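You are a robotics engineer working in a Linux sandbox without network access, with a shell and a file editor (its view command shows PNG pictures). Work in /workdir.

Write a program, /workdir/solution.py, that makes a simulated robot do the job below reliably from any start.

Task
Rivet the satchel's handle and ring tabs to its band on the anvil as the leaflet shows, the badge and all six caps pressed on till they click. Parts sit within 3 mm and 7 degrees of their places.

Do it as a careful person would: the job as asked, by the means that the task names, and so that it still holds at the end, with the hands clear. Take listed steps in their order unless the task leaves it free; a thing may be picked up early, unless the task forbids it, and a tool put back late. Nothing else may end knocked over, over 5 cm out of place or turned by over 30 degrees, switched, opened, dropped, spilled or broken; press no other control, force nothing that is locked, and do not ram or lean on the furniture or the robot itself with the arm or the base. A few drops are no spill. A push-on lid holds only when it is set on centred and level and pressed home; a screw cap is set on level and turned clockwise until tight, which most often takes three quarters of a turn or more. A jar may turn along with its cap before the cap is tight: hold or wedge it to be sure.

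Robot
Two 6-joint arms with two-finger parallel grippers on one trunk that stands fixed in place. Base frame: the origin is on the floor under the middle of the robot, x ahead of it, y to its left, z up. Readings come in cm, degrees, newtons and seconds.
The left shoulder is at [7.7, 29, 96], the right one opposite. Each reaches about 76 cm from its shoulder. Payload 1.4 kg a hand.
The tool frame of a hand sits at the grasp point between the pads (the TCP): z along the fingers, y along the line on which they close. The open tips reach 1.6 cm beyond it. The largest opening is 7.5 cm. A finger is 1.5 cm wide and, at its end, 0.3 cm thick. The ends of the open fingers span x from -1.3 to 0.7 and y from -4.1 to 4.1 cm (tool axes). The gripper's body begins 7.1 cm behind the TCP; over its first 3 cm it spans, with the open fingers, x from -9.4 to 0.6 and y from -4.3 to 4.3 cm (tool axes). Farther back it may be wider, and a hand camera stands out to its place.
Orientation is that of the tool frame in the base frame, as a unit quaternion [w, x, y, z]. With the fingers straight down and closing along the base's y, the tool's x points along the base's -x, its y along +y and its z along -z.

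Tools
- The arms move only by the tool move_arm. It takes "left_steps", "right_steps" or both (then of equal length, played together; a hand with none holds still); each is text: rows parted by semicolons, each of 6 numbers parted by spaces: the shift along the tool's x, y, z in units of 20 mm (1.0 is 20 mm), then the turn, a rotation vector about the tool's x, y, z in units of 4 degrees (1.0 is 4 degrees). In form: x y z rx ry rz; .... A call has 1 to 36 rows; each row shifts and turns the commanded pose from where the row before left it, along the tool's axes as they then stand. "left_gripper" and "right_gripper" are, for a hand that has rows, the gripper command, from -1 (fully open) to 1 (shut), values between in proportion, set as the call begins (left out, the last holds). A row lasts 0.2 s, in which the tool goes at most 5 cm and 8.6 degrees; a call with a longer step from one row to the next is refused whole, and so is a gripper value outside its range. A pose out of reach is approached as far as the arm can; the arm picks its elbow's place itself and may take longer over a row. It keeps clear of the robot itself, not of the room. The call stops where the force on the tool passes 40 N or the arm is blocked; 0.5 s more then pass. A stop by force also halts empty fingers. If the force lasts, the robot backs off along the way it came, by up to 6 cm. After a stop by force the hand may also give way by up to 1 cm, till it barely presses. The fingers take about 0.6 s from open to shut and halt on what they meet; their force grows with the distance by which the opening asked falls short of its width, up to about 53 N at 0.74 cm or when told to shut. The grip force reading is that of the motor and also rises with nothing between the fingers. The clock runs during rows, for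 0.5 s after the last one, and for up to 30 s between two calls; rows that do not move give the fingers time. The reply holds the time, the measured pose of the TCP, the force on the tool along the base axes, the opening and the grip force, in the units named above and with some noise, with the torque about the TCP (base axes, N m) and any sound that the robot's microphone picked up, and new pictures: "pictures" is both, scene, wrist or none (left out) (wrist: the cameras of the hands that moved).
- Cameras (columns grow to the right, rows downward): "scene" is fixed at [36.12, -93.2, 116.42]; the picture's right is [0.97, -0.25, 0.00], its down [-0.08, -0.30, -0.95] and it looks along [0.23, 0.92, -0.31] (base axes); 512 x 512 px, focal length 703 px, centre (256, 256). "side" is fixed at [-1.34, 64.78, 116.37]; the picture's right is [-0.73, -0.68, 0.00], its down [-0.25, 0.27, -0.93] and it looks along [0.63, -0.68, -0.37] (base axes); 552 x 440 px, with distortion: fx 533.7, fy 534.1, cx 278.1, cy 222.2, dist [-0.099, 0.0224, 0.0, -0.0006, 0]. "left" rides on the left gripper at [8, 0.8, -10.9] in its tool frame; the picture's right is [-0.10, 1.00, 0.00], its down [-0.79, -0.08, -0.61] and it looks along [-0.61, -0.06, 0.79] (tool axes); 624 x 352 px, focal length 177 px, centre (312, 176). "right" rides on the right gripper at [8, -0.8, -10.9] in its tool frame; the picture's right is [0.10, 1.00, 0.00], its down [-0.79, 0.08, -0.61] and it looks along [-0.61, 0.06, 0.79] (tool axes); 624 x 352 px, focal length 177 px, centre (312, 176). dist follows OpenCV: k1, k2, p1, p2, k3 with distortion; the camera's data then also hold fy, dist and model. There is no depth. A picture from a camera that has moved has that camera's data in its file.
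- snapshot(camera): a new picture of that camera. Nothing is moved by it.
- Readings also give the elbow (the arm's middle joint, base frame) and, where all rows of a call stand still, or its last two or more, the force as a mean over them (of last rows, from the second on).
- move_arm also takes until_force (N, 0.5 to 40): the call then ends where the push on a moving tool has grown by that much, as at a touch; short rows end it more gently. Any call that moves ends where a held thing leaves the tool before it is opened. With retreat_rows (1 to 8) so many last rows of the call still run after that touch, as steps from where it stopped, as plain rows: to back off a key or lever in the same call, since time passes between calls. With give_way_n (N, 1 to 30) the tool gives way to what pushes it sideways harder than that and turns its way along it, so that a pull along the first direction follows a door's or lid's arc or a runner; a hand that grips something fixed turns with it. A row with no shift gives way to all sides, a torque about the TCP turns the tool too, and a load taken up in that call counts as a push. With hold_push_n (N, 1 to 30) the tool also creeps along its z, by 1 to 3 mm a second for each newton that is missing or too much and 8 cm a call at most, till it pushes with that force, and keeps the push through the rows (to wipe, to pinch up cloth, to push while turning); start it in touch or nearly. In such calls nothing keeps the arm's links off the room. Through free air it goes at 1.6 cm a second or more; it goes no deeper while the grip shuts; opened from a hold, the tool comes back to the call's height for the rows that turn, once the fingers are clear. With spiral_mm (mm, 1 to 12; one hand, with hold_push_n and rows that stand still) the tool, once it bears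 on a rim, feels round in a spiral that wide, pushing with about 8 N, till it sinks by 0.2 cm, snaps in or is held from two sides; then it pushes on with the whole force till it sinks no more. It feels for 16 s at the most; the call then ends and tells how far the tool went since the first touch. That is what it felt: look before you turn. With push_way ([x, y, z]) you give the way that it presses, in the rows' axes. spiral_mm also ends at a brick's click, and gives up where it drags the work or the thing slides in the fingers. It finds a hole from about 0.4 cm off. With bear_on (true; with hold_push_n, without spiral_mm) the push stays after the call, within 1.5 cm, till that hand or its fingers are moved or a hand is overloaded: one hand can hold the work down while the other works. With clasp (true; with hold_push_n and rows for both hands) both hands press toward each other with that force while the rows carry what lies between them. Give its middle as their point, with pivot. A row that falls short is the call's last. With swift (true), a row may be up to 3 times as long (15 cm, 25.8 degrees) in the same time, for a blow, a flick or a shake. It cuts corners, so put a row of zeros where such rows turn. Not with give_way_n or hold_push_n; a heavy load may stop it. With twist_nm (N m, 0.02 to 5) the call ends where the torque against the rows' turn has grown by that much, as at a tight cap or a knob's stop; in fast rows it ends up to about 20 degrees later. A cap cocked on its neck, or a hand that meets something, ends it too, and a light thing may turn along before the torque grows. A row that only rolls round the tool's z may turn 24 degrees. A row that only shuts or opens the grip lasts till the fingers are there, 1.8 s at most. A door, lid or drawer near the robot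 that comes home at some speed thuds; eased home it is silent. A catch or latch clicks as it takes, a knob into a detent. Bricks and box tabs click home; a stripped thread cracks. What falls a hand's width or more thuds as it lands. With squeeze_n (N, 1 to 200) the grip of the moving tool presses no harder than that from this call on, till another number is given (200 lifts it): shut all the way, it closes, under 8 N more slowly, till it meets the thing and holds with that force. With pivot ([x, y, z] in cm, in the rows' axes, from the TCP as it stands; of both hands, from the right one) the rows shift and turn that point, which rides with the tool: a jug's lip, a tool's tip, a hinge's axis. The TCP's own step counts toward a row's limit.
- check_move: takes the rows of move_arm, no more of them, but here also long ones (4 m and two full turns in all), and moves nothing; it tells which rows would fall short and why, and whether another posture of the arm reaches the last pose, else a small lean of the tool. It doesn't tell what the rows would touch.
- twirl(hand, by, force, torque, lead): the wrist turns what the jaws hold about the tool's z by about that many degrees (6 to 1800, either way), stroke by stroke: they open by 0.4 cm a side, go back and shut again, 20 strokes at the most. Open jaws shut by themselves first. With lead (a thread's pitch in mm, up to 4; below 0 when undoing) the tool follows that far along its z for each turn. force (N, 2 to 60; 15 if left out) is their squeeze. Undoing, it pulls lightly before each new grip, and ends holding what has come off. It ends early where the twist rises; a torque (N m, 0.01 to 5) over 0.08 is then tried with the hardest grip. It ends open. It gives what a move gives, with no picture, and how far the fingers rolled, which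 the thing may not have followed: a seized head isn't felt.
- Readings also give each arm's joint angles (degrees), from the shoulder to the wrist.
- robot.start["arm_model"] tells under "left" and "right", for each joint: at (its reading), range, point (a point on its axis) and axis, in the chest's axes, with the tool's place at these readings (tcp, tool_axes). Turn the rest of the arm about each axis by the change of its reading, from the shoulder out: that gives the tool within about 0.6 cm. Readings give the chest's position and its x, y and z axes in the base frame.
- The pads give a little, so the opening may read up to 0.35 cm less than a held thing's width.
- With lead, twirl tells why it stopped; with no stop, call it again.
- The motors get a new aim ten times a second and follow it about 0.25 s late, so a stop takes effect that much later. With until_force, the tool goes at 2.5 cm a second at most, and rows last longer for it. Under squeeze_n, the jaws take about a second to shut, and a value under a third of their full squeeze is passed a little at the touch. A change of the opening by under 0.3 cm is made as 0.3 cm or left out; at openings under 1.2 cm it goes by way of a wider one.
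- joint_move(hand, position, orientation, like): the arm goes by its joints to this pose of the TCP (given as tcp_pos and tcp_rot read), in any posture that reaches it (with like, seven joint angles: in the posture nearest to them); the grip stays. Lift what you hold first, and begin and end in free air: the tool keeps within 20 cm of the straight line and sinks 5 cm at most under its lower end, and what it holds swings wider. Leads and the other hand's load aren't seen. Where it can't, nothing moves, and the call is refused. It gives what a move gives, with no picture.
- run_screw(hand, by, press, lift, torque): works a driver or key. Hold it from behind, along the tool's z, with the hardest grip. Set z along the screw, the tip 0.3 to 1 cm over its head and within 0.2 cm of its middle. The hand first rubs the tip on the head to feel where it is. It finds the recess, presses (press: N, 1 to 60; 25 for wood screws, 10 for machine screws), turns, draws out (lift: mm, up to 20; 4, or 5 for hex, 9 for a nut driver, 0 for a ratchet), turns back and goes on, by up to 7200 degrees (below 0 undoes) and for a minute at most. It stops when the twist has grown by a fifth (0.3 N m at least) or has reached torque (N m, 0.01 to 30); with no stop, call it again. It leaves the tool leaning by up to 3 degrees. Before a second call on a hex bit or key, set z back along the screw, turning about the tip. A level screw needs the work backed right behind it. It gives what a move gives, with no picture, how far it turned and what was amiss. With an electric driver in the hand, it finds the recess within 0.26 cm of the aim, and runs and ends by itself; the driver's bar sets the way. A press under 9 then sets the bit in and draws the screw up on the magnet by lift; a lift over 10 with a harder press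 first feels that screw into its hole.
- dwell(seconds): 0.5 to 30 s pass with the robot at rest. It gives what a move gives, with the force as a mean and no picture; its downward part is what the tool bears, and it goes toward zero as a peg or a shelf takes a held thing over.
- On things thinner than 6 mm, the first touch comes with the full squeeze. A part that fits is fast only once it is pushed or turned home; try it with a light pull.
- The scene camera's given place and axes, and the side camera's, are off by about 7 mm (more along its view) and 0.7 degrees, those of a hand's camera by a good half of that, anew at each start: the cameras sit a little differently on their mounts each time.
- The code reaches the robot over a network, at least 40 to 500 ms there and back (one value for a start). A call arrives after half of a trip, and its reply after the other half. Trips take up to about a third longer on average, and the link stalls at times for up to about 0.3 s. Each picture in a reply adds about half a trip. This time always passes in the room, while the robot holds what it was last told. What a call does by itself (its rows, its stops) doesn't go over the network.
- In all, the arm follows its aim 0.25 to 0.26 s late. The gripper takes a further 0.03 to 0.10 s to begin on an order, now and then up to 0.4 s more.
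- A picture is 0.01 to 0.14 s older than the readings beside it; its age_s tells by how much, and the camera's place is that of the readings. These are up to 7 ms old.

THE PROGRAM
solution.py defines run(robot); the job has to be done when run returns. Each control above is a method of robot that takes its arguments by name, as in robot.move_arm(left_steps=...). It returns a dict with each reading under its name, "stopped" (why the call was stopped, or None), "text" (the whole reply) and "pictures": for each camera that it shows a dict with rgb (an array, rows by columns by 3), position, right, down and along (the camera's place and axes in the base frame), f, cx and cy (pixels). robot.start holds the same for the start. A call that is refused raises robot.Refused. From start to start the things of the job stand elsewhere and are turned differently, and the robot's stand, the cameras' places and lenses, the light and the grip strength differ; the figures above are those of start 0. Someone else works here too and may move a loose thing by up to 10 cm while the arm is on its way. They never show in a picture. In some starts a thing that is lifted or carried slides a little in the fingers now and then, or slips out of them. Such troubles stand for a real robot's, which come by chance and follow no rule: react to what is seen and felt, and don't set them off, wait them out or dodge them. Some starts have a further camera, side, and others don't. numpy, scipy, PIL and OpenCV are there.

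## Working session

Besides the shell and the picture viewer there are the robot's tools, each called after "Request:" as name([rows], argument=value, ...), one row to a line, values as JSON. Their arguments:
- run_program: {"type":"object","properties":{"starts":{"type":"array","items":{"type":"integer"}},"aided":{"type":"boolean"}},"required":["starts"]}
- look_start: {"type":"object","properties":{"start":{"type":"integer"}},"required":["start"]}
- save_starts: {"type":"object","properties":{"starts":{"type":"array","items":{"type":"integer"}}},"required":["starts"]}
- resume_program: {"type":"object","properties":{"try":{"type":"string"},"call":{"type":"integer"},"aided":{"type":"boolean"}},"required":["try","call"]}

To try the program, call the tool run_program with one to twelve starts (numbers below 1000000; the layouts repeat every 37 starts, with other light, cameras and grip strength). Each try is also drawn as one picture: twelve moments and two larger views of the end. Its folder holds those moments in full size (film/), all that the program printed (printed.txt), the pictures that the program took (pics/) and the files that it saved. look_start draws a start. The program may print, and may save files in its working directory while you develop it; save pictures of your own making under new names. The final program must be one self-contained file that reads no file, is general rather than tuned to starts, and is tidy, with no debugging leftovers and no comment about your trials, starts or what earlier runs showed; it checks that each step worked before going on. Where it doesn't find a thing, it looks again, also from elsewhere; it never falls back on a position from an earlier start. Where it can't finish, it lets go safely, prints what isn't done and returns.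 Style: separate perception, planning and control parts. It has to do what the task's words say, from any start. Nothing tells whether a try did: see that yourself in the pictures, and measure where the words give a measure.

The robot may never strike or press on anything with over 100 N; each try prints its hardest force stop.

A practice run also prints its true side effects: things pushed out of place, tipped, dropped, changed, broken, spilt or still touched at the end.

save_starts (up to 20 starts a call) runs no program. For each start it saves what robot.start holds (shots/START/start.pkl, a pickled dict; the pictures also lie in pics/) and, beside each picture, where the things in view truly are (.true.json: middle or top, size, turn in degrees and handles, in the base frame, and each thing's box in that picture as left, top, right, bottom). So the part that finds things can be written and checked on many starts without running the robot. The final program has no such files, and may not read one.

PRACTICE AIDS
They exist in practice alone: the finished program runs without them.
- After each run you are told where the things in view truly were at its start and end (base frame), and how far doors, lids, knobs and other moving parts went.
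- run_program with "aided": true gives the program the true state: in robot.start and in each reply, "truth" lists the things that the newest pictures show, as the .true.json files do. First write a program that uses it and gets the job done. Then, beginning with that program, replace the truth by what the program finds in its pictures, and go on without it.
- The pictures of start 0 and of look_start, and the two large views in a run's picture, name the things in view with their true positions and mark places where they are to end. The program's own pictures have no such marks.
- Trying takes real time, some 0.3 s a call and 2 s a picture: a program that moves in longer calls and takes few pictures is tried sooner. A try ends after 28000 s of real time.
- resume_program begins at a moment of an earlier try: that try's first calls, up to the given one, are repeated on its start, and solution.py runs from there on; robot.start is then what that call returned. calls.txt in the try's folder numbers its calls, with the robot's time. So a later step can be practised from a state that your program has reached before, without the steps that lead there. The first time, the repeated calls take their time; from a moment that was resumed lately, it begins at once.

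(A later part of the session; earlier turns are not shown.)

```bash
cd /workdir && wc -l src/*.py && cat src/10_geometry.py src/20_camera.py src/21_shapes.py src/22_parts.py
```

```text
   177 src/10_geometry.py
   340 src/20_camera.py
   195 src/21_shapes.py
    74 src/22_parts.py
   329 src/23_find.py
    18 src/24_scene.py
    66 src/25_scene.py
   147 src/26_survey.py
   330 src/30_plan.py
   185 src/40_arm.py
   326 src/50_hands.py
   296 src/60_job.py
  2483 total
"""Rivets a satchel's handle and ring tabs to its band on the anvil.

The file has four parts: geometry, perception, planning and control; the job at the end ties
them together. Lengths are in cm, angles in degrees, and poses are 4 x 4 matrices.
"""
import collections
import contextlib
import functools
import heapq
import itertools

import cv2
import numpy as np
from scipy.linalg import block_diag
from scipy.spatial import ConvexHull
from scipy.spatial.transform import Rotation


class Trouble(Exception):
    """A step did not work, but may when it is tried again."""


# =============================================================================================
# Geometry
# =============================================================================================

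X, Y, Z = np.eye(3)


def norm(v):
    return np.linalg.norm(v, axis=-1)


def dot(a, b):
    return np.sum(a * b, -1)


def unit(v):
    return v / np.maximum(norm(v), 1e-12)[..., None]


def wrap(angle, period=360.0):
    return (angle + period / 2) % period - period / 2


def heading(v):
    return np.degrees(np.arctan2(v[1], v[0]))


def angle_between(a, b):
    return np.degrees(np.arctan2(norm(np.cross(a, b)), np.dot(a, b)))


def pose(place=(0, 0, 0), turn=(0, 0, 0)):
    """The pose with this origin and this rotation vector."""
    matrix = np.eye(4)
    matrix[:3, :3] = cv2.Rodrigues(np.radians(np.asarray(turn, float)))[0]
    matrix[:3, 3] = place
    return matrix


def frame(place, x, y, z):
    matrix = np.eye(4)
    matrix[:3] = np.column_stack([x, y, z, place])
    return matrix


def inverse(matrix):
    result = np.eye(4)
    result[:3, :3] = matrix[:3, :3].T
    result[:3, 3] = -matrix[:3, 3] @ matrix[:3, :3]
    return result


def apply(matrix, points):
    return np.asarray(points) @ matrix[:3, :3].T + matrix[:3, 3]


def turn_of(matrix):
    return Rotation.from_matrix(matrix[..., :3, :3]).as_rotvec(degrees=True)


def tilt_of(matrix):
    return angle_between(matrix[:3, 2], Z)


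def shifted(matrix, shift):
    return pose(shift) @ matrix


def nudged(matrix, twist):
    """The pose shifted by twist[:3] and turned about its own origin by twist[3:], in outer axes."""
    result = pose(turn=twist[3:]) @ matrix
    result[:3, 3] = matrix[:3, 3] + twist[:3]
    return result


def twist_between(start, end):
    """The twist that nudges start to end."""
    return np.r_[end[:3, 3] - start[:3, 3], turn_of(end @ inverse(start))]


def levelled(matrix, like):
    """The pose with the height and the tilt of another."""
    return nudged(like, twist_between(like, matrix) * [1, 1, 0, 0, 0, 1])


def pointing(place, yaw, tilt=0.0, lean=0.0):
    """A tool pose with the fingers down, tilted towards the heading yaw and leaning sideways."""
    return pose(place, yaw * Z) @ pose(turn=-lean * X) @ pose(turn=(180 - tilt) * Y)


class Kinematics:
    """The joints of one arm, as its readings describe them."""

    LIMITS = np.array([[-148, 173], [-88, 118], [14, 175], [-88, 88], [2, 178], [-118, 118]])
    SHOULDER, UPPER_ARM, FOREARM, WRIST, FLANGE = 2.0, 26.4, (24.5, 6.0), 7.4, (4.4, 16.63)
    LEDGE = (9.5, -10.3)  # the x and z of its edge, from the arm's base

    def __init__(self, hand, chest):
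        self.sign = 1 if hand == "right" else -1
        self.base = np.asarray(chest) + [6.0, -30.0 * self.sign, 0]

    def chain(self, joints):
        """The tool's pose, and each joint's axis and a point on it."""
        links = [((0, 0, 0), self.sign * Z, 0), (self.SHOULDER * X, Y, 0),
                 (self.UPPER_ARM * Z, Y, 90), ((self.FOREARM[0], 0, self.FOREARM[1]), Y, 90),
                 (-self.WRIST * Z, -self.sign * X, 90), ((0, 0, 0), -self.sign * Z, 0)]
        link, axes, points = pose(self.base), [], []
        for (offset, axis, zero), angle in zip(links, joints):
            link = link @ pose(offset, axis * (angle - zero))
            axes.append(link[:3, :3] @ axis)
            points.append(link[:3, 3])
        tool = link @ pose((-self.FLANGE[0], 0, -self.FLANGE[1]), 180 * Y)
        return tool, np.array(axes), np.array(points)

    def tool(self, joints):
        return self.chain(joints)[0]

    def joints(self, tool):
        """The joint angles for one or many tool poses; with the arm stretched out if too far."""
        x, _, z, place = np.moveaxis(tool[..., :3, :], -1, 0)
        wrist = place - self.FLANGE[0] * x - self.FLANGE[1] * z - self.base
        swing = np.arctan2(wrist[..., 1], wrist[..., 0])
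        out = np.stack([np.cos(swing), np.sin(swing), 0 * swing], -1)
        pitch = np.arctan2(dot(z, out), z[..., 2]) % (2 * np.pi)
        lean = np.arcsin(np.clip(z[..., 1] * out[..., 0] - z[..., 0] * out[..., 1], -1, 1))
        back = np.cos(pitch)[..., None] * out - np.sin(pitch)[..., None] * Z
        roll = np.arctan2(dot(np.cross(back, x), z), dot(back, x))
        u = dot(wrist, out) - self.SHOULDER - self.WRIST * np.sin(pitch)
        v = wrist[..., 2] - self.WRIST * np.cos(pitch)
        a, b = self.UPPER_ARM, np.hypot(*self.FOREARM)
        bend = np.arccos(np.clip((u * u + v * v - a * a - b * b) / (2 * a * b), -1, 1))
        lift = np.arctan2(u, v) - np.arctan2(b * np.sin(bend), a + b * np.cos(bend))
        elbow = bend + np.arctan2(self.FOREARM[1], self.FOREARM[0])
        return np.degrees(np.stack([self.sign * swing, lift, elbow, pitch - lift - elbow,
                                    np.pi / 2 - self.sign * lean, self.sign * roll], -1))

    def margins(self, joints):
        """How far each joint is from its limits."""
        return np.minimum(joints - self.LIMITS[:, 0], self.LIMITS[:, 1] - joints)

    def trunk_gap(self, tool):
        """How far the camera, the gripper and the fingers are from the ledge at the trunk's front."""
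        balls = np.array([(8.8, -0.8 * self.sign, -12.2, 1), (-4.2, 0, -8.3, 1), (-1, 0, -1.4, 1)])
        beyond = balls @ tool[..., [0, 2], :].swapaxes(-1, -2) - self.base[[0, 2]] - self.LEDGE
        return np.min(norm(np.maximum(beyond, 0)) + np.minimum(beyond.max(-1), 0) - [2, 8.3, 3.6], -1)

    def loads(self, joints):
        """The torque of the arm's own weight on each joint, in N m."""
        tool, axes, points = self.chain(joints)
        masses = np.array([0, 1.2, 1.0, 0.45, 0.4, 0.7])
        centres = np.array([points[0], points[1:3].mean(0), points[2:4].mean(0), points[3],
                            points[4], points[4] + 7 * tool[:3, 2]])
        beyond = np.triu(np.ones((6, 6))) * masses
        levers = beyond @ centres - beyond.sum(1)[:, None] * points
        return 0.0981 * (axes[:, 1] * levers[:, 0] - axes[:, 0] * levers[:, 1])


# =============================================================================================
# Perception
# =============================================================================================

TABLE = 74.0
FINGER_END = 1.6


class Eye:
    """The camera of one hand, and what is known of how its true pose differs from the read one.

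    The differences are joint offsets, the joints' sag under the arm's weight, the camera's seat
    on its mount, and a shift of the whole arm.
    """

    SPREAD = np.r_[0.4, 0.8, 0.7, 2, 1.5, 2.5, 0.04, 0.07, 0.3, 0.5, [0.08] * 3, [0.2] * 3, 1, 0.4, 0.4]
    SAG = np.array([0.06, 0.08, 0.3, 0.7])  # degrees per N m

    def __init__(self, hand, start):
        self.hand = hand
        self.kinematics = Kinematics(hand, start["chest position"])
        self.grip = inverse(read_camera(start["pictures"][hand])) @ read_tool(start, hand)  # in the camera's axes
        self.errors = np.zeros(len(self.SPREAD))
        self.lash = np.zeros(6)  # how far the joints trail their motors at present
        self.bench, self.white = pose((45, 0, TABLE)), None  # where to take the table's colour, and the last one

    def bend(self, joints):
        """How far the true joint angles are from the read ones."""
        sag = (self.SAG + self.errors[6:10]) * self.kinematics.loads(joints)[1:5]
        return self.errors[:6] + np.r_[0, sag, 0]

    def seat(self):
        return inverse(self.grip) @ pose(self.errors[10:13], self.errors[13:16])

    def camera(self, joints, slack=0):
        """The true camera pose, and how it is nudged by each joint and by each of the errors."""
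        tool, axes, points = self.kinematics.chain(joints + self.bend(joints) + slack)
        camera = tool @ self.seat()
        by_joint = np.c_[np.radians(np.cross(axes, camera[:3, 3] - points)), axes].T
        by_sag = by_joint[:, 1:5] * self.kinematics.loads(joints)[1:5]
        by_errors = np.c_[by_joint, by_sag, np.kron(np.eye(2), camera[:3, :3]), np.eye(6, 3)]
        return shifted(camera, self.errors[16:]), by_joint, by_errors

    def fingers(self, joints):
        """The true pose of the fingers at these joint readings."""
        tool = self.kinematics.tool(joints + self.bend(joints))
        return shifted(tool @ self.seat() @ self.grip, self.errors[16:])

    def joints_for(self, fingers):
        """The joint readings at which the fingers truly have this pose."""
        tool = shifted(fingers, -self.errors[16:]) @ inverse(self.seat() @ self.grip)
        true = self.kinematics.joints(tool)
        return true - self.bend(true - self.errors[:6])


def read_tool(reply, hand):
    turn = Rotation.from_quat(np.roll(reply[hand + "_tcp_rot"], -1))
    return pose(reply[hand + "_tcp_pos"], turn.as_rotvec(degrees=True))


def read_camera(picture):
    axes = np.column_stack([picture["right"], picture["down"], picture["along"]])
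    return pose(picture["position"], turn_of(axes))


def hull(points):
    return cv2.convexHull(np.asarray(points, np.float32), returnPoints=False)[:, 0]


def fill(mask, outline, value=1):
    corners = np.round(np.clip(outline, -2000, 2000) * 16).astype(np.int32)
    cv2.fillConvexPoly(mask, corners[hull(outline)], value, shift=4)


def finger_solids(opening):
    """The two fingers in the tool frame, each as a stack of convex pieces."""
    # height above the tip, x of the slanted edge, y of the inner and of the outer face
    sections = [(0, -0.52, 0.0, 0.27), (2.64, -2.77, 0.07, 0.75), (5, -5.03, 0.27, 1.74),
                (5.8, -9.4, 0.3, 2.1), (8.7, -9.4, 0.3, 2.5)]
    return [np.array([(x, side * (opening / 2 + y), FINGER_END - height)
                      for height, edge, *faces in pair for x in (edge, 0.7) for y in faces])
            for pair in zip(sections, sections[1:]) for side in (-1, 1)]


class View:
    """One picture of a hand camera, white-balanced on the table."""

    SLACK = np.array([0.07, 0.04, 0.06, 0.06, 0.07, 0.07])  # how far the joints may be from the model

    def __init__(self, eye, reply):
        picture = reply["pictures"][eye.hand]
        self.eye = eye
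        self.focal = picture["f"]
        self.centre = np.array([picture["cx"], picture["cy"]]) - 0.5
        self.opening = reply[eye.hand + "_grip_width"]
        self.joints = eye.kinematics.joints(read_tool(reply, eye.hand)) + eye.lash
        self.slack = np.zeros(6)
        self.update()
        self.raw = picture["rgb"]
        self.balance()

    def balance(self):
        self.clear = self.beside_gripper()
        self.white = self.table_colour()

    def update(self):
        self.camera, self.by_slack, self.by_errors = self.eye.camera(self.joints, self.slack)

    @property
    def fingers(self):
        return self.camera @ self.eye.grip

    def pixels(self, seen):
        """The pixels of points given in the camera's axes."""
        return seen[..., :2] / np.maximum(seen[..., 2:], 0.5) * self.focal + self.centre

    def project(self, points):
        return self.pixels(apply(inverse(self.camera), points))

    def rays(self, pixels):
        flat = (np.asarray(pixels) - self.centre) / self.focal
        return np.concatenate([flat, np.ones_like(flat[..., :1])], -1) @ self.camera[:3, :3].T

    def on_level(self, pixels, level):
        """The points at this height that the pixels show."""
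        rays = self.rays(pixels)
        depth = (level - self.camera[2, 3]) / np.minimum(rays[..., 2:], -1e-3)
        return self.camera[:3, 3] + rays * depth

    def scale(self, points):
        """Pixels per cm at these points."""
        return self.focal / np.maximum((points - self.camera[:3, 3]) @ self.camera[:3, 2], 0.5)

    def beside_gripper(self, margin=2):
        mask = np.zeros(self.raw.shape[:2], np.uint8)
        body = np.array(list(itertools.product((-9.4, 0.7), (-4.6, 4.6), (-6.8, -10.0))))
        for solid in finger_solids(self.opening) + [body]:
            fill(mask, self.pixels(apply(self.eye.grip, solid)))
        return 1 - cv2.dilate(mask, np.ones((2 * margin + 1,) * 2, np.uint8))

    def table_colour(self):
        """The commonest greyish colour where the table should be."""
        rows, columns = np.nonzero(self.clear[::4, ::4])
        spots = apply(inverse(self.eye.bench), self.on_level(np.c_[columns, rows] * 4.0, TABLE))
        colours = self.raw[rows * 4, columns * 4].astype(np.float32) + 1
        tint = np.log(colours[:, 2] / colours[:, 0])
        keep = np.all(abs(spots - 5 * Y) < (21, 35, np.inf), 1) & (abs(tint - 0.12) < 0.2) & (colours[:, 1] > 55)
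        if keep.sum() < 50:
            return np.full(3, 130, np.float32) if self.eye.white is None else self.eye.white
        self.eye.white = np.median(colours[keep], 0)
        return self.eye.white

    def plain(self):
        """The picture without thin light lines, such as stitches."""
        return cv2.morphologyEx(self.raw, cv2.MORPH_OPEN, cv2.getStructuringElement(cv2.MORPH_ELLIPSE, (5, 5)))

    def values(self, name, pixels, stitched=False):
        return channel(sample(self.plain if stitched else self.raw, pixels) / self.white, name)

    def shows(self, points):
        return sample(self.clear, self.project(points), cv2.INTER_NEAREST) > 0


def channel(colours, name):
    """White-balanced colours as "rgb", "grey", "red", "gold" or "brass"; the table is 1 or 0.
    Gold tells the metal from leather best, and brass puts its outline most truly."""
    red, green, blue = np.moveaxis(colours, -1, 0)
    if name == "grey":
        return (red + green + blue) / 3
    if name == "red":
        return (red - green) / (red + green + 0.15)
    if name == "gold":
        return 2 * ((green - blue) / (green + blue + 0.15) - 1.2 * channel(colours, "red"))
    if name == "brass":
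        return (1.5 * green - 0.5 * red - blue) / (channel(colours, "grey") + 0.25)
    return colours


def sample(image, pixels, method=cv2.INTER_LINEAR):
    """The image's values at pixels of any array shape; zero outside it."""
    flat = np.asarray(pixels, np.float32).reshape(-1, 2)
< truncated lines 376-514 >
...other.eye is view.eye for other in done)
        done.append(view)
        eyes = list({other.eye: 0 for other in done})
        pairs = []
        if marks and len(pixels):
            pairs = match_patterns(view.on_level(pixels, TABLE + 0.5), np.array([m.place for m in marks]),
                                   8.0 if known < 2 else 3.0)
        if pairs:
            adjust(sightings + [sight(view, marks[j], pixels[i]) for i, j in pairs], marks, done, eyes, 4.0, 4)
        for pixel in pixels:
            gaps = [norm(view.project(mark.place) - pixel) for mark in marks]
            if not gaps or min(gaps) > 3 + 0.4 * view.scale(view.on_level(pixel, TABLE)):
                marks.append(Body(None, pose(view.on_level(pixel, TABLE + 0.45)), (5, 5, 0.3, 0, 0, 0)))
                gaps.append(0)
            sightings.append(sight(view, marks[np.argmin(gaps)], pixel))
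        adjust(sightings, marks, done, eyes, 1.0, 2)
    adjust(sightings, marks, done, eyes, 0.7, 4)
    return marks, sightings


# A look names a channel, whether it is high (1), low (-1) or just different (0) inside an
# outline, and whether stitches run beside that.
Look = collections.namedtuple("Look", "channel sign stitched", defaults=[False])
LIGHT, DARK, GOLD, RED, ANY = Look("grey", 1), Look("grey", -1), Look("brass", 1), Look("red", 1), Look("rgb", 0)
BROWN, TAN = Look("grey", -1, True), Look("red", 1, True)


class Piece:
    """A convex piece of a shape; one with no look only hides things."""

    def __init__(self, corners, look=None, solid=True):
        self.corners, self.look = np.array(corners, float), look
        self.planes = np.unique(ConvexHull(self.corners).equations.round(6), axis=0) if solid else None

    def crossed(self, origin, points, margin):
        """How far along each sight line (1 is at the point) it enters the piece; inf if never."""
        gap = -(self.planes[:, :3] @ origin + self.planes[:, 3] - margin)
        rate = (points - origin) @ self.planes[:, :3].T
        share = gap / np.where(abs(rate) < 1e-9, 1e-9, rate)
        enter = np.where(rate <= -1e-9, share, 0).max(1)
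        return np.where(enter < np.where(rate > -1e-9, share, np.inf).min(1), enter, np.inf)


def prism(outline, *levels):
    return np.vstack([np.c_[outline, np.full(len(outline), level)] for level in levels])


def circle(radius, x=0.0, y=0.0, count=16):
    angles = np.arange(count) * 2 * np.pi / count
    return np.c_[np.cos(angles), np.sin(angles)] * radius + [x, y]


def rectangle(half_length, half_width, corner=0.0):
    signs = np.array([(1, 1), (-1, 1), (-1, -1), (1, -1)])
    centres = signs * [half_length - corner, half_width - corner]
    return np.vstack([circle(corner, *centre, count=16 if corner else 1) for centre in centres])


def turned(*profile):
    """The corners of a round piece, from (radius, height) pairs."""
    return np.vstack([prism(circle(radius), level) for radius, level in profile])


def outer_frame(view, body):
    return view.fingers @ body.pose if body.holder is view.eye else body.pose


def hidden(view, points, blockers, margin=0.0):
    """Which of the points lie behind one of the bodies."""
    result, origin = np.zeros(len(points), bool), view.camera[:3, 3]
    for blocker in blockers:
        if blocker.holder in (None, view.eye):
            result |= blocker.shape.hides(outer_frame(view, blocker), origin, points, margin)
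    return result


def outline_samples(view, body, blockers=(), spacing=2.0):
    """Yields each look with the visible points of its outlines, their pixels and outward normals."""
    placed = outer_frame(view, body)
    to_camera = inverse(view.camera) @ placed
    origin = inverse(to_camera)[:3, 3]
    margin = 1.0 / view.scale(placed[:3, 3])
    blockers = [blocker for blocker in blockers if blocker is not body]
    for piece in body.shape.pieces:
        seen = apply(to_camera, piece.corners)
        if piece.look is None or seen[:, 2].min() < 1.5:
            continue
        order = hull(view.pixels(seen))
        corners, seen = piece.corners[order], seen[order]
        sides = np.roll(view.pixels(seen), -1, 0) - view.pixels(seen)
        lengths = np.maximum(norm(sides), 1e-6)
        count = int(np.clip(lengths.sum() / spacing, 10, 700))
        run = (np.arange(count) + 0.5) / count * lengths.sum()
        side = np.searchsorted(np.cumsum(lengths), run)
        after = (side + 1) % len(corners)
        share = 1 - (np.cumsum(lengths)[side] - run) / lengths[side]
        share = share * seen[side, 2] / (share * seen[side, 2] + (1 - share) * seen[after, 2])
        points = corners[side] + share[:, None] * (corners[after] - corners[side])
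        normals = unit(sides[side])[:, ::-1] * [1, -1]
        pixels = view.pixels(apply(to_camera, points))
        keep = np.all([sample(view.clear, pixels + step * normals, cv2.INTER_NEAREST) for step in (-2, 2)], 0)
        if piece.look == GOLD and norm(placed[:3, 3] - view.fingers[:3, 3]) < 6:
            hand = Body(gripper(round(view.opening, 1), False), view.fingers)
            beside = (pixels + step * normals for step in (-0.5, 1.8))
            depths = apply(to_camera, points)[:, 2:] + 0.3
            keep = ~np.any([hidden(view, view.camera[:3, 3] + view.rays(spots) * depths, [hand], 0.03)
                            for spots in beside], 0)
        for other in body.shape.solids:
            if other is not piece and keep.any():
                if other.look == piece.look and piece.planes is not None:
                    keep &= np.isinf(other.crossed(origin, points, 0.5 * margin))
                else:
                    keep &= other.crossed(origin, points, -0.02) > 0.995
        if keep.any():
            nearer = points + 0.4 * unit(origin - points)
            keep &= ~hidden(view, apply(placed, nearer), blockers, min(margin, 0.12))
        if keep.any():
            yield piece.look, points[keep], pixels[keep], normals[keep]


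def contrast(look, inside, outside):
    """How strongly pairs of samples of a channel show an outline with this look."""
    return np.maximum(look.sign * (inside - outside), 0) if look.sign else norm(inside - outside) / np.sqrt(3)


def trace(view, body, reach=2.0, blockers=(), noise=0.6):
    """Finds the body's outlines within about reach pixels of where its pose puts them."""
    steps = np.arange(-np.ceil(reach + 2.5), np.ceil(reach + 2.5) + 0.1, 0.5)
    found = [(np.zeros((0, 3)), np.zeros((0, 2)), np.zeros((0, 2)), np.zeros(0))]
    for look, points, pixels, normals in outline_samples(view, body, blockers):
        spots = pixels[:, None] + steps[:, None] * normals[:, None]
        sideways = normals[:, None, ::-1] * [0.7, -0.7]
        profile = sum(view.values(look.channel, spots + k * sideways, look.stitched) for k in (-1, 0, 1)) / 3
        change = contrast(look, profile[:, :-3], profile[:, 3:])
        offsets = (steps[:-3] + steps[3:]) / 2
        peak = np.argmax(change * np.exp(-0.5 * (offsets / reach) ** 2) * (abs(offsets) <= reach + 0.5), 1)
        near = abs(offsets - offsets[peak, None]) <= 1.6
        strength = np.max(change * near, 1) + 1e-6
        weight = np.maximum(change - 0.5 * strength[:, None], 0) * near + 1e-9
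        shift = weight @ offsets / weight.sum(1)
        found.append((points, normals, pixels + shift[:, None] * normals,
                      np.where(strength > 0.04, noise * np.hypot(1, 0.08 / strength), np.inf)))
    return Sighting(view, body, *map(np.concatenate, zip(*found)))


def match_of(sightings):
    """The share of the outlines that was found where the body's pose puts them."""
    return sum(sighting.hits().sum() for sighting in sightings) / max(sum(len(s.points) for s in sightings), 8)


def belies(view, body, blockers, enough):
    """Whether a view should show enough points of the body's outlines, and most are not there."""
    sighting = trace(view, body, 1.5, blockers)
    print('  belies', len(sighting.points), '%.2f' % match_of([sighting]))  #D
    return len(sighting.points) > enough and match_of([sighting]) < 0.4


def least_match(sightings, body):
    """As match_of, but of the outlines that fix the body along its x or its y, whichever do worse."""
    weights = np.vstack([(sighting.linearise()[2][:, :3] @ body.pose[:3, :2]) ** 2 for sighting in sightings])
    hits = np.concatenate([sighting.hits() for sighting in sightings])
    return np.min(hits @ weights / np.maximum(weights.sum(0), 1e-9))


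def edge_points(corners, spacing=0.3):
    """Points along the edges of a convex piece."""
    solid = ConvexHull(corners)
    points = [corners[solid.vertices]]
    for face, (triangle, neighbours) in enumerate(zip(solid.simplices, solid.neighbors)):
        for opposite, other in enumerate(neighbours):
            if face < other and solid.equations[face, :3] @ solid.equations[other, :3] < 0.999:
                start, end = corners[np.delete(triangle, opposite)]
                points.append(np.linspace(start, end, int(norm(end - start) / spacing) + 2)[1:-1])
    points = np.vstack(points)
    return points[np.unique((points / (0.7 * spacing)).round(), axis=0, return_index=True)[1]]


class Shape:
    """The convex pieces of a kind of thing, in its own frame."""

    def __init__(self, name, pieces):
        self.name, self.pieces = name, pieces
        self.solids = [piece for piece in pieces if piece.planes is not None]
        self.corners = np.vstack([piece.corners for piece in pieces])
        self.outermost = self.corners[ConvexHull(self.corners).vertices]
        self.middle = (self.corners.min(0) + self.corners.max(0)) / 2
        self.radius = norm(self.corners - self.middle).max()
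        self.edges = np.vstack([edge_points(piece.corners) for piece in self.solids])

    def hides(self, placed, origin, points, margin):
        """Which of the points lie behind the shape at this pose, as seen from the origin."""
        start, ends = apply(inverse(placed), origin), apply(inverse(placed), points)
        if norm(np.cross(unit(ends - start), self.middle - start)).min() > self.radius + margin:
            return np.zeros(len(points), bool)
        return np.any([piece.crossed(start, ends, margin) < 1 for piece in self.solids], 0)

    def distance(self, points):
        """Roughly how far the nearest of the points is from the shape; below zero inside it."""
        points = points[np.all((points > self.corners.min(0) - 1.5) & (points < self.corners.max(0) + 1.5), 1)]
        return min((points @ piece.planes[:, :3].T + piece.planes[:, 3]).max(1).min(initial=1.5)
                   for piece in self.solids)


def holes(places, radius, level, look):
    return [Piece(prism(circle(radius, x), level), look, solid=False) for x in places]


def tube(path, radii, look):
    """A bent tube along a path in the x-z plane."""
    normals = unit(np.gradient(path, axis=0, edge_order=2)) @ [[0, 0, 1], [-1, 0, 0]]
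    rings = [(x, 0, z) + circle(radius, count=12) @ [Y, normal]
             for (x, z), normal, radius in zip(path, normals, radii)]
    return [Piece(np.vstack(pair), look) for pair in zip(rings, rings[1:])]


# The things of the job, each with its origin in the middle of its underside.
POST_PLACES = np.array([-12.1, -9.6, -7.5, 7.5, 9.6, 12.1])  # along the anvil
ANVIL_PLATE, ANVIL_TOP, BLOCK_TOP, RACK_TOP, STAND_TOP = 0.8, 2.6, 1.2, 2.0, 1.4
DIMPLE_DEPTH, POST_HEAD, POST_LENGTH, PIN_LENGTH = 0.2, 0.15, 1.55, 0.3
STRIP_THICKNESS, BAND_THICKNESS, FOOT_THICKNESS = 0.15, 0.3, 0.35
RING = 1.58  # from a tab's hole, which is its origin, to its ring

ANVIL = Shape("anvil", [
    Piece(prism(rectangle(14.87, 3.19, 0.1), 0, 0.6), DARK),
    Piece(prism(rectangle(14.09, 1.12), 0.6, 2.5)),
    Piece(prism(rectangle(14.09, 1.12, 0.15), 2.5), LIGHT, solid=False),
    *(Piece(prism(circle(0.36, x, y), 0.9), LIGHT, solid=False) for x in (-13.6, 13.6) for y in (-2.2, 2.2))])
BLOCK = Shape("rivet block", [Piece(prism(rectangle(6, 8, 0.2), 0, BLOCK_TOP), RED)])
RACK = Shape("rack", [
    Piece(prism(rectangle(8.9, 6.5), 0, 0.55), RED),
    *(Piece(prism(rectangle(0.45, 6.2) + (x, 0), 0.55, RACK_TOP), ANY) for x in (-5.55, 5.55))])
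STAND = Shape("badge stand", [
    Piece(prism(rectangle(2.41, 1.81), 0, 0.37), RED), Piece(prism(rectangle(0.6, 0.5), 0.37, STAND_TOP))])
STRIP = Shape("strip", [
    Piece(prism(rectangle(13.4, 1.39, 0.6), 0, STRIP_THICKNESS), ANY),
    *holes(POST_PLACES, 0.285, STRIP_THICKNESS, ANY)])
BAND = Shape("band", [
    Piece(prism(rectangle(14.2, 2.03, 1.05), 0, BAND_THICKNESS), TAN),
    *holes(POST_PLACES, 0.28, BAND_THICKNESS, DARK), *holes((-1.1, 1.1), 0.2, BAND_THICKNESS, DARK)])
BADGE = Shape("badge", [
    Piece(np.vstack([prism(circle(1, count=24) * (1.98, 0.89), 0, 0.38), prism(circle(1, count=24) * (1.7, 0.7), 0.55)])),
    Piece(prism(circle(1, count=4) * (1.33, 0.525), 0.56), DARK, solid=False),
    *(Piece(prism(circle(0.12, x, count=6), -PIN_LENGTH, 0)) for x in (-1.1, 1.1))])
POST = Shape("post", [
    Piece(turned((0.53, 0), (0.53, POST_HEAD)), GOLD),
    Piece(turned((0.18, 0.05), (0.18, 1.36), (0.11, POST_LENGTH)), GOLD)])
CAP = Shape("cap", [Piece(turned((0.57, 0), (0.57, 0.65), (0.48, 0.8), (0.3, 0.89), (0.05, 0.93)), GOLD)])
ROUND = (POST, CAP)


def handle_pieces():
    run = np.linspace(-1, 1, 15)
    swell = np.cos(run * np.pi / 2)
    path = np.c_[6.26 * run + 0.49 * np.sin(run * np.pi), 4.46 * swell]
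    feet = [Piece(prism(rectangle(2.49, 1.17, 0.6) + (x, 0), 0, FOOT_THICKNESS), BROWN) for x in (-8.09, 8.09)]
    return [*feet, *holes(POST_PLACES[1:5], 0.28, FOOT_THICKNESS, ANY), *tube(path, 0.475 + 0.385 * swell, BROWN)]


def tab_pieces():
    bow = np.radians(np.linspace(0, 180, 9))
    path = np.vstack([(1.33, 0.41), np.c_[1.33 * np.cos(bow), 1.53 + 1.3 * np.sin(bow)], (-1.33, 0.41)])
    ring = [Piece(apply(pose(RING * X, 90 * Z), piece.corners), GOLD) for piece in tube(path, [0.17] * 11, GOLD)]
    roll = Piece(apply(pose((RING, 0, 0.43), 90 * X), prism(circle(0.43), -1, 1)), BROWN)
    plate = Piece(prism(rectangle(1.26, 1.0, 0.4) + (0.34, 0), 0, FOOT_THICKNESS), BROWN)
    return [plate, *holes([0], 0.28, FOOT_THICKNESS, ANY), roll, *ring]


TALL = HANDLE, TAB = Shape("handle", handle_pieces()), Shape("ring tab", tab_pieces())


@functools.cache
def gripper(opening, with_camera=True):
    """The gripper in the tool frame."""
    body = list(itertools.product((-9.4, 1.0), (-4.6, 4.6), (-7.1, -16)))
    camera = list(itertools.product((7.6, 10.0), (-2.0, 2.0), (-10.4, -13.6)))
    return Shape("gripper", [Piece(corners) for corners in finger_solids(opening) + [body] + [camera] * with_camera])


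def filled(hand):
    """A gripper with the room between its fingers counted as part of it."""
    *fingers, body, camera = hand.pieces
    return Shape(hand.name, [Piece(np.vstack([a.corners, b.corners])) for a, b in zip(fingers[::2], fingers[1::2])]
                 + [body, camera])


LOOKING = 5.0  # the opening of a hand that only looks
LOOKING_HAND = filled(gripper(LOOKING))
```

```bash
cd /workdir && cat src/23_find.py
```

```text
def ramp(values, low, high):
    return np.clip((values - low) / (high - low), 0, 1)


# How much colours, given by their channels, look like a material, from 0 to 1.
MATERIALS = {
    "light": lambda c: ramp(c("grey"), 0, 1.1),
    "gold": lambda c: ramp(c("gold"), 0.08, 0.3),
    "brown": lambda c: ramp(c("gold"), -0.04, -0.15) * ramp(c("grey"), 0.75, 0.55) * ramp(c("red"), 0.03, 0.1),
    "orange": lambda c: ramp(c("red"), 0.16, 0.22) * ramp(c("grey"), 0.45, 0.65),
    "wood": lambda c: ramp(abs(c("red") - 0.13), 0.1, 0.04) * ramp(c("gold"), -0.15, -0.05),
    "green": lambda c: ramp(c("red"), 0.0, -0.12) * ramp(c("gold"), 0.05, 0.2),
    "grey": lambda c: ramp(abs(c("red")), 0.07, 0.03) * ramp(c("grey"), 0.5, 0.75),
}


class Plan:
    """Looks down on the table: the views are laid out on a level of the bench, in cells of a fixed size."""

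    def __init__(self, views, bench, screens=(), cell=0.2, low=(-27, -38), high=(30, 54)):
        self.views, self.bench, self.screens, self.cell, self.mosaics = views, bench, screens, cell, {}
        self.grid = np.stack(np.meshgrid(*(np.arange(a, b, cell) for a, b in zip(low, high))), -1)

    def mosaic(self, material, height):
        """How much each cell looks like the material. Near views count most, and those hardly in
        which a screen may hide the cell."""
        if (material, height) not in self.mosaics:
            points = apply(self.bench, np.dstack([self.grid, np.full(self.grid.shape[:2], height)]))
            total = weights = 0
            for view in self.views:
                pixels, trust = view.project(points), np.full_like(view.clear, 30)
                for body in self.screens:
                    for piece in body.shape.solids:
                        fill(trust, view.project(apply(body.pose, piece.corners)))
                weight = sample(view.clear * trust, pixels, cv2.INTER_NEAREST) * norm(points - view.camera[:3, 3]) ** -3.0
                total = total + weight * MATERIALS[material](functools.partial(channel, view.values("rgb", pixels)))
                weights = weights + weight
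            self.mosaics[material, height] = (total / np.maximum(weights, 1e-9)).astype(np.float32)
        return self.mosaics[material, height]

    def peaks(self, material, height, least):
        """The places at this height that look more like the material than those round them, the best first."""
        likeness = cv2.GaussianBlur(self.mosaic(material, height), (0, 0), 0.8)
        tops = (likeness == cv2.dilate(likeness, np.ones((7, 7)))) & (likeness > least)
        cells = self.grid[tops][np.argsort(-likeness[tops])]
        return apply(self.bench, prism(cells, height))

    def kernel(self, yaw, inside, reach):
        """A patch turned by yaw that averages over the cells where inside(along, across) holds."""
        ticks = np.arange(-int(reach / self.cell), int(reach / self.cell) + 1) * self.cell
        turned = (ticks + 1j * ticks[:, None]) * np.exp(-1j * np.radians(yaw))
        patch = inside(turned.real, turned.imag).astype(np.float32)
        return patch / patch.sum()

    def search(self, shape, level, count, known, stands=()):
        """The best (score, pose) pairs for a shape on this level, beside the known bodies and over the stands."""
        terms, yaws, reach = PATTERNS[shape]
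        best, best_yaws = -np.inf, 0
        for yaw in yaws:
            scores = sum(weight * cv2.filter2D(self.mosaic(material, level + height), -1, self.kernel(yaw, inside, reach),
                                               borderType=cv2.BORDER_REPLICATE) for weight, material, height, inside in terms)
            best, best_yaws = np.maximum(best, scores), np.where(scores > best, yaw, best_yaws)
        taken = np.zeros(self.grid.shape[:2], np.uint8)
        for body in known:
            for piece in body.shape.solids:
                corners = apply(inverse(self.bench) @ body.pose, piece.corners)
                fill(taken, (corners[:, :2] - self.grid[0, 0]) / self.cell)
        best, found = best - cv2.dilate(taken, np.ones((9, 9))), []
        for stand in stands:
            best -= norm(self.grid - apply(inverse(self.bench), stand.place)[:2]) > stand.shape.radius
        for _ in range(count):
            cell = np.unravel_index(best.argmax(), best.shape)
            found.append((best[cell], self.bench @ pose((*self.grid[cell], level), best_yaws[cell] * Z)))
            best[norm(self.grid - self.grid[cell]) < 2.5] = -np.inf
        return found


def box(half_length, half_width, x=0.0, y=0.0):
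    return lambda along, across: (abs(along - x) < half_length) & (abs(across - y) < half_width)


def rim(inner, outer):
    return lambda along, across: box(*outer)(along, across) & ~box(*inner)(along, across)


def mirrored(inside):
    return lambda along, across: inside(abs(along), abs(across))


def round_posts(inner, outer):
    def inside(along, across):
        distance = np.hypot(abs(along[..., None] - POST_PLACES).min(-1), across)
        return (inner <= distance) & (distance < outer)
    return inside


# What each kind of thing looks like from above: its terms, each a weight, a material, a height
# and a region; the yaws at which it may stand; and how far the terms reach.
PATTERNS = {
    ANVIL: ([(1, "light", 2.6, box(13.5, 0.9)), (-2, "light", 0.8, rim((14.2, 1.3), (15, 2.9))),
             (1, "light", 0.8, rim((15.3, 3.3), (16.3, 4.3)))], np.arange(20, 161, 2), 17),
    BLOCK: ([(1, "wood", 1.2, box(5.8, 7.8)), (-1, "wood", 1.2, rim((6.3, 8.3), (8, 10)))], np.arange(0, 180, 3), 13),
    BAND: ([(1, "orange", 0.3, box(14, 1.8)), (-1, "orange", 0.3, rim((14.4, 2.2), (15.6, 3.2)))],
           np.arange(-90, 90, 2), 16),
    STRIP: ([(-1, "light", 0.15, round_posts(0, 0.25)), (1, "light", 0.15, round_posts(0.45, 1.0)),
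             (0.4, "grey", 0.15, box(13, 1.2)), (-0.3, "grey", 0.15, mirrored(box(8, 0.3, 0, 1.9)))],
            np.arange(-90, 90, 1.5), 14),
    HANDLE: ([(0.7, "brown", 0.3, mirrored(box(2.2, 1.0, 8.2))), (0.3, "brown", 4.6, box(2, 0.6)),
              (-0.7, "brown", 0.3, mirrored(lambda a, b: (a > 7) & rim((10.9, 1.5), (11.8, 2.4))(a, b)))],
             np.arange(0, 180, 3), 12.5),
    TAB: ([(0.6, "brown", 0.3, box(0.9, 0.9, 0.1)), (0.3, "gold", 2.7, box(0.2, 0.7, 1.6)),
           (0.3, "gold", 1.4, lambda a, b: box(0.2, 0.2, 1.6, 1.35)(a, abs(b))),
           (-0.6, "brown", 0.3, lambda a, b: (a < 0.8) & rim((1.2, 1.3), (1.8, 1.9))(a, b))], np.arange(0, 360, 10), 2.7),
    BADGE: ([(0.5, "green", 0.75, box(0.55, 0.25)), (0.5, "gold", 0.6, mirrored(box(0.3, 0.35, 1.4))),
             (-0.5, "gold", 0.6, rim((2.1, 1.1), (2.5, 1.7)))], np.arange(0, 180, 7.5), 3.1),
}


def refine(body, views, blockers=(), reaches=(3, 2, 1.5)):
    """Fits the body's pose to its outlines; returns the share of them that was found in place."""
    for reach in reaches:
        sightings = [trace(view, body, reach, blockers) for view in views]
        adjust(sightings, [body], tolerance=reach / 2.5)
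    return match_of(sightings)


def refine_from(starts, body, views, blockers, spread, enough=0.75):
    """Fits the body's pose from each of the starts until one matches well; keeps the best."""
    best = (-1, None)
    for start in starts:
        body.pose = start
        body.expect(spread)
        best = max(best, (refine(body, views, blockers, (4, 3, 2, 1.5, 1.5)), body.pose), key=lambda pair: pair[0])
        if best[0] > enough:
            break
    body.pose = best[1]
    return best[0]


def likely_poses(body, views, blockers, poses, axes, count=3):
    """Yields those of the poses, each shifted by up to 1.2 cm along two axes, that suit the views best."""
    shifts = np.array(list(itertools.product(np.arange(-12, 13) / 10, repeat=2))) @ axes
    scores, shown = np.zeros((2, len(poses), len(shifts)))
    for view in views:
        placed = outer_frame(view, body)
        inward = inverse(view.camera) @ placed @ inverse(body.pose)
        offsets = shifts @ inward[:3, :3].T
        for look, points, _, normals in outline_samples(view, body, blockers, spacing=2 + body.shape.radius / 4):
            steps = normals * np.maximum(0.06 * view.scale(apply(placed, points)), 1)[:, None]
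            for k, each in enumerate(poses):
                pixels = view.pixels(apply(inward @ each, points) + offsets[:, None])
                inside, outside = (view.values(look.channel, pixels + k * steps, look.stitched) for k in (-1, 1))
                clear = sample(view.clear, pixels, cv2.INTER_NEAREST)
                scores[k] += np.sum(np.sqrt(ramp(contrast(look, inside, outside), 0.02, 0.3)) * clear, 1)
                shown[k] += clear.sum(1)
    scores = scores / np.maximum(shown, 0.7 * shown.max() + 1) - 0.03 * norm(shifts)
    for _ in range(count):
        k, j = np.unravel_index(scores.argmax(), scores.shape)
        scores[max(k - 2, 0):k + 3, norm(shifts - shifts[j]) < 0.35] = -np.inf
        yield shifted(poses[k], shifts[j])


def refit(body, match_at, poses, axes, views, blockers, doubt):
    """Fits the body's pose from where it was, or from a likely pose if that matches better by
    more than the doubt; returns the match."""
    start = body.pose
    fits = [(match_at(start), body.pose)]
    if fits[0][0] < 1 - doubt:
        body.pose = start
        fits += [(match_at(each), body.pose) for each in list(likely_poses(body, views[:2], blockers, poses, axes))]
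    match, body.pose = max(fits, key=lambda fit: fit[0] + doubt * (fit is fits[0]))
    body.fits = [round(float(f[0]), 2) for f in fits]  #D
    return match


def refind(body, views, blockers):
    """Fits the pose of a standing part anew, also if it has been nudged; returns how well that matches."""
    spins = body.shape in ROUND and tilt_of(body.pose) % 140 < 40
    sweep = 0 if spins else min(50 / body.shape.radius, 20)

    def match_at(start):
        body.pose = start
        body.expect((0.15, 0.15, 0.02, 0, 0, sweep / 6))
        match = refine(body, views, blockers, (4, 3, 2, 1.5))
        return min(match, 0.2 + least_match([trace(view, body, 1.5, blockers) for view in views], body))

    poses = [nudged(body.pose, np.r_[0 * Z, turn * Z]) for turn in np.unique(np.linspace(-sweep, sweep, 15))]
    return refit(body, match_at, poses, np.array([X, Y]), views, blockers, 0.1)


PINCH = pose((0.1, 0, FINGER_END - 0.6))  # about where the pads hold a part


def track_shutting(body, view, blockers):
    """Fits the pose of a part that the fingers have just pushed into line, and that still stands."""
    if body.shape in ROUND:
        body.expect((0.1, 0.03, 0.06, 1, 2, 0))
    else:
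        up = view.fingers[2, :3]
        ahead = unit(np.cross(Y, up))
        body.expect((0.1, 0.05, 0.01, 3 if body.shape in TALL else 0.3, 0.05, 1),
                    frame(PINCH[:3, 3], ahead, np.cross(up, ahead), up))
    refine(body, [view], blockers, (6, 4, 3, 2, 1.5) if body.shape in TALL else (3, 2, 1.5))


def track(body, view, blockers):
    """Fits the pose of a held part, also if it has slid between the fingers."""
    def match_at(start):
        body.pose = start
        body.expect((0.1, 0.03, 0.06, 1, 2, 0) if body.shape in ROUND else
                    (0.04, 0.02, 0.02, 1.5 if body.shape in TALL else 0.3, 1.5, 0.3), None if body.shape in ROUND else PINCH)
        return refine(body, [view], blockers, (3, 2, 1.5))

    if body.shape in ROUND:
        start, match = body.pose, match_of([trace(view, body, 1.5, blockers)])
        body.fits = [round(float(match), 2), round(float(match_at(start)), 2)]  #D
        if match_at(start) < max(match + 0.3, 0.75):
            body.pose = start
        return
    turns = np.linspace(-1, 1, 21) * min(130 / body.shape.radius, 30)
    poses = [PINCH @ pose(turn=turn * Y) @ inverse(PINCH) @ body.pose for turn in turns]
    refit(body, match_at, poses, np.array([X, Z]), [view], blockers, 0.25)


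def best_views(views, place, blockers, count, radius=0.55):
    """The views that show most of a small thing at this place, and largest."""
    probes = place + radius * np.array([X, -X, Y, -Y, Z, 0 * Z])
    merits = [np.mean(view.shows(probes) & ~hidden(view, probes, blockers)) ** 3 * view.scale(place)
              if view.shows(place) else 0 for view in views]
    return [views[i] for i in np.argsort(merits)[::-1][:count] if merits[i] > 0.3 * max(merits)]


def gold_match(body, views):
    """How well a gold body's silhouette explains the gold round it, from 1 down."""
    misfit = total = 1e-6
    bores = []
    for view in views:
        middle = apply(body.pose, body.shape.middle)
        half = int(1.25 * view.scale(middle) * norm(view.rays(view.project(middle))) + 3)
        corner = np.round(view.project(middle)) - half
        drawn = np.zeros((8 * half, 8 * half), np.uint8)
        for piece in body.shape.solids:
            fill(drawn, (view.project(apply(body.pose, piece.corners)) - corner + 0.5) * 4 - 0.5, 255)
        drawn = cv2.resize(drawn.astype(np.float32) / 255, None, None, 0.25, 0.25, cv2.INTER_AREA)
        drawn = cv2.GaussianBlur(drawn, (0, 0), 0.8)
        pixels = np.dstack(np.meshgrid(*[np.arange(2 * half)] * 2)) + corner
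        usable = sample(view.clear, pixels) * (cv2.dilate(drawn, np.ones((5, 5))) > 0.02)
        gold = np.clip((view.values("gold", pixels) - 0.05) / 0.38, 0, 1)
        misfit, total = misfit + np.sum(usable * (gold - drawn) ** 2), total + np.sum(usable * drawn ** 2)
        if body.shape is CAP and unit(view.camera[:3, 3] - body.place) @ body.pose[:3, 2] < -0.4:
            face = apply(body.pose, np.vstack([prism(circle(0.44), 0), prism(circle(0.06), 0)]))
            ring, bore = view.values("grey", view.project(face)).reshape(2, -1).mean(1)
            bores.append(0.4 * ((ring - bore) / max(ring, 0.1) - 0.12))
    return 1 - misfit / total + np.sum(bores) / len(views)


# Each way that a post or cap can rest: the turn of its axis from upright, the height of its
# origin, and the point of its axis that looks like its middle.
RESTS = [(POST, 0, 0.0, 0.45), (POST, 106, 0.53, 0.5), (CAP, 0, 0.0, 0.45), (CAP, 90, 0.6, 0.45),
         (CAP, 180, 0.95, 0.45)]


def identify(place, level, views, blockers, rests=RESTS):
    """The post or cap, resting on this level, that best explains the gold at this place."""
    best = (-np.inf, None)
    for shape, tilt, height, middle in rests:
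        options = []
        for yaw in np.arange(0, 360, 22.5) if tilt % 180 else [0]:
            guess = pose(turn=yaw * Z) @ pose(turn=tilt * Y)
            guess[:3, 3] = *(place - middle * guess[:3, 2])[:2], level + height
            options.append(Body(shape, guess, (1, 1, 0.03, 0, 0, 20 * (tilt % 180 > 0))))
        body = max(options, key=lambda option: gold_match(option, views))
        refine(body, views, blockers, (2, 1.5, 1.5))
        best = max(best, (gold_match(body, views) - 0.015 * (tilt > 0), body), key=lambda pair: pair[0])
    return best


def reidentify(body, views, blockers):
    """What a post or cap turns out to be in these views, and how well that explains them."""
    level = apply(body.pose, body.shape.corners)[:, 2].min()
    return identify(triangulate(views, np.r_[apply(body.pose, 0.45 * Z)[:2], level + 0.45]), level, views, blockers)


def level_at(place, supports):
    """The height of the top of whatever lies under this place."""
    level = TABLE
    for body in supports:
        inward = inverse(body.pose)
        for piece in body.shape.solids:
            start, end = apply(inward, [(*place[:2], TABLE + 10), (*place[:2], TABLE)])
            level = max(level, TABLE + 10 * (1 - piece.crossed(start, end[None], 0)[0]))
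    return TABLE + ANVIL_PLATE if abs(level - TABLE - 0.58) < 0.05 else level


def find_rivets(plan, supports, blockers, known):
    """The posts and caps that the plan shows besides the known ones, and the doubtful ones; the surest first."""
    found, doubtful = {}, {}
    for height in (0, 1.0, 2.1, 2.85):
        for place in plan.peaks("gold", height + 0.45, 0.22):
            level = level_at(place, supports)
            place[2] = level + 0.45
            if abs(level - TABLE - height) > 0.45 or any(
                    body.shape.distance(apply(inverse(body.pose), [place])) < 0.35 for body in (*found, *known, *blockers)):
                continue
            seeing = best_views(plan.views, place, blockers, 6)
            if len(seeing) > 1:
                place = triangulate(seeing, place)
                if np.percentile([view.values("gold", view.project(place)) for view in seeing], 30) > 0.14:
                    score, body = identify(place, level, seeing, blockers)
                    if score > 0.35 and all(norm(body.place - other.place) > 0.7 for other in (*found, *known)):
                        (found if score > 0.6 else doubtful)[body] = score
    print('rivets', [describe((q, b)) for b, q in found.items()], 'doubtful', [describe((q, b)) for b, q in doubtful.items()])  #D
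    return (sorted(scores, key=scores.get, reverse=True) for scores in (found, doubtful))


def triangulate(views, place):
    """Moves a place on its level to the middle of the gold that the views show round it."""
    ticks = np.linspace(-0.8, 0.8, 17)
    around = np.dstack([*np.meshgrid(ticks, ticks), np.zeros((17, 17))]).reshape(-1, 3)
    for _ in range(2):
        gold = np.mean([np.clip(view.values("gold", view.project(place + around)), 0, 0.4)
                        for view in views], 0)
        weight = np.maximum(gold - 0.5 * gold.max(), 0) + 1e-9
        place = place + weight @ around / weight.sum()
    return place
```

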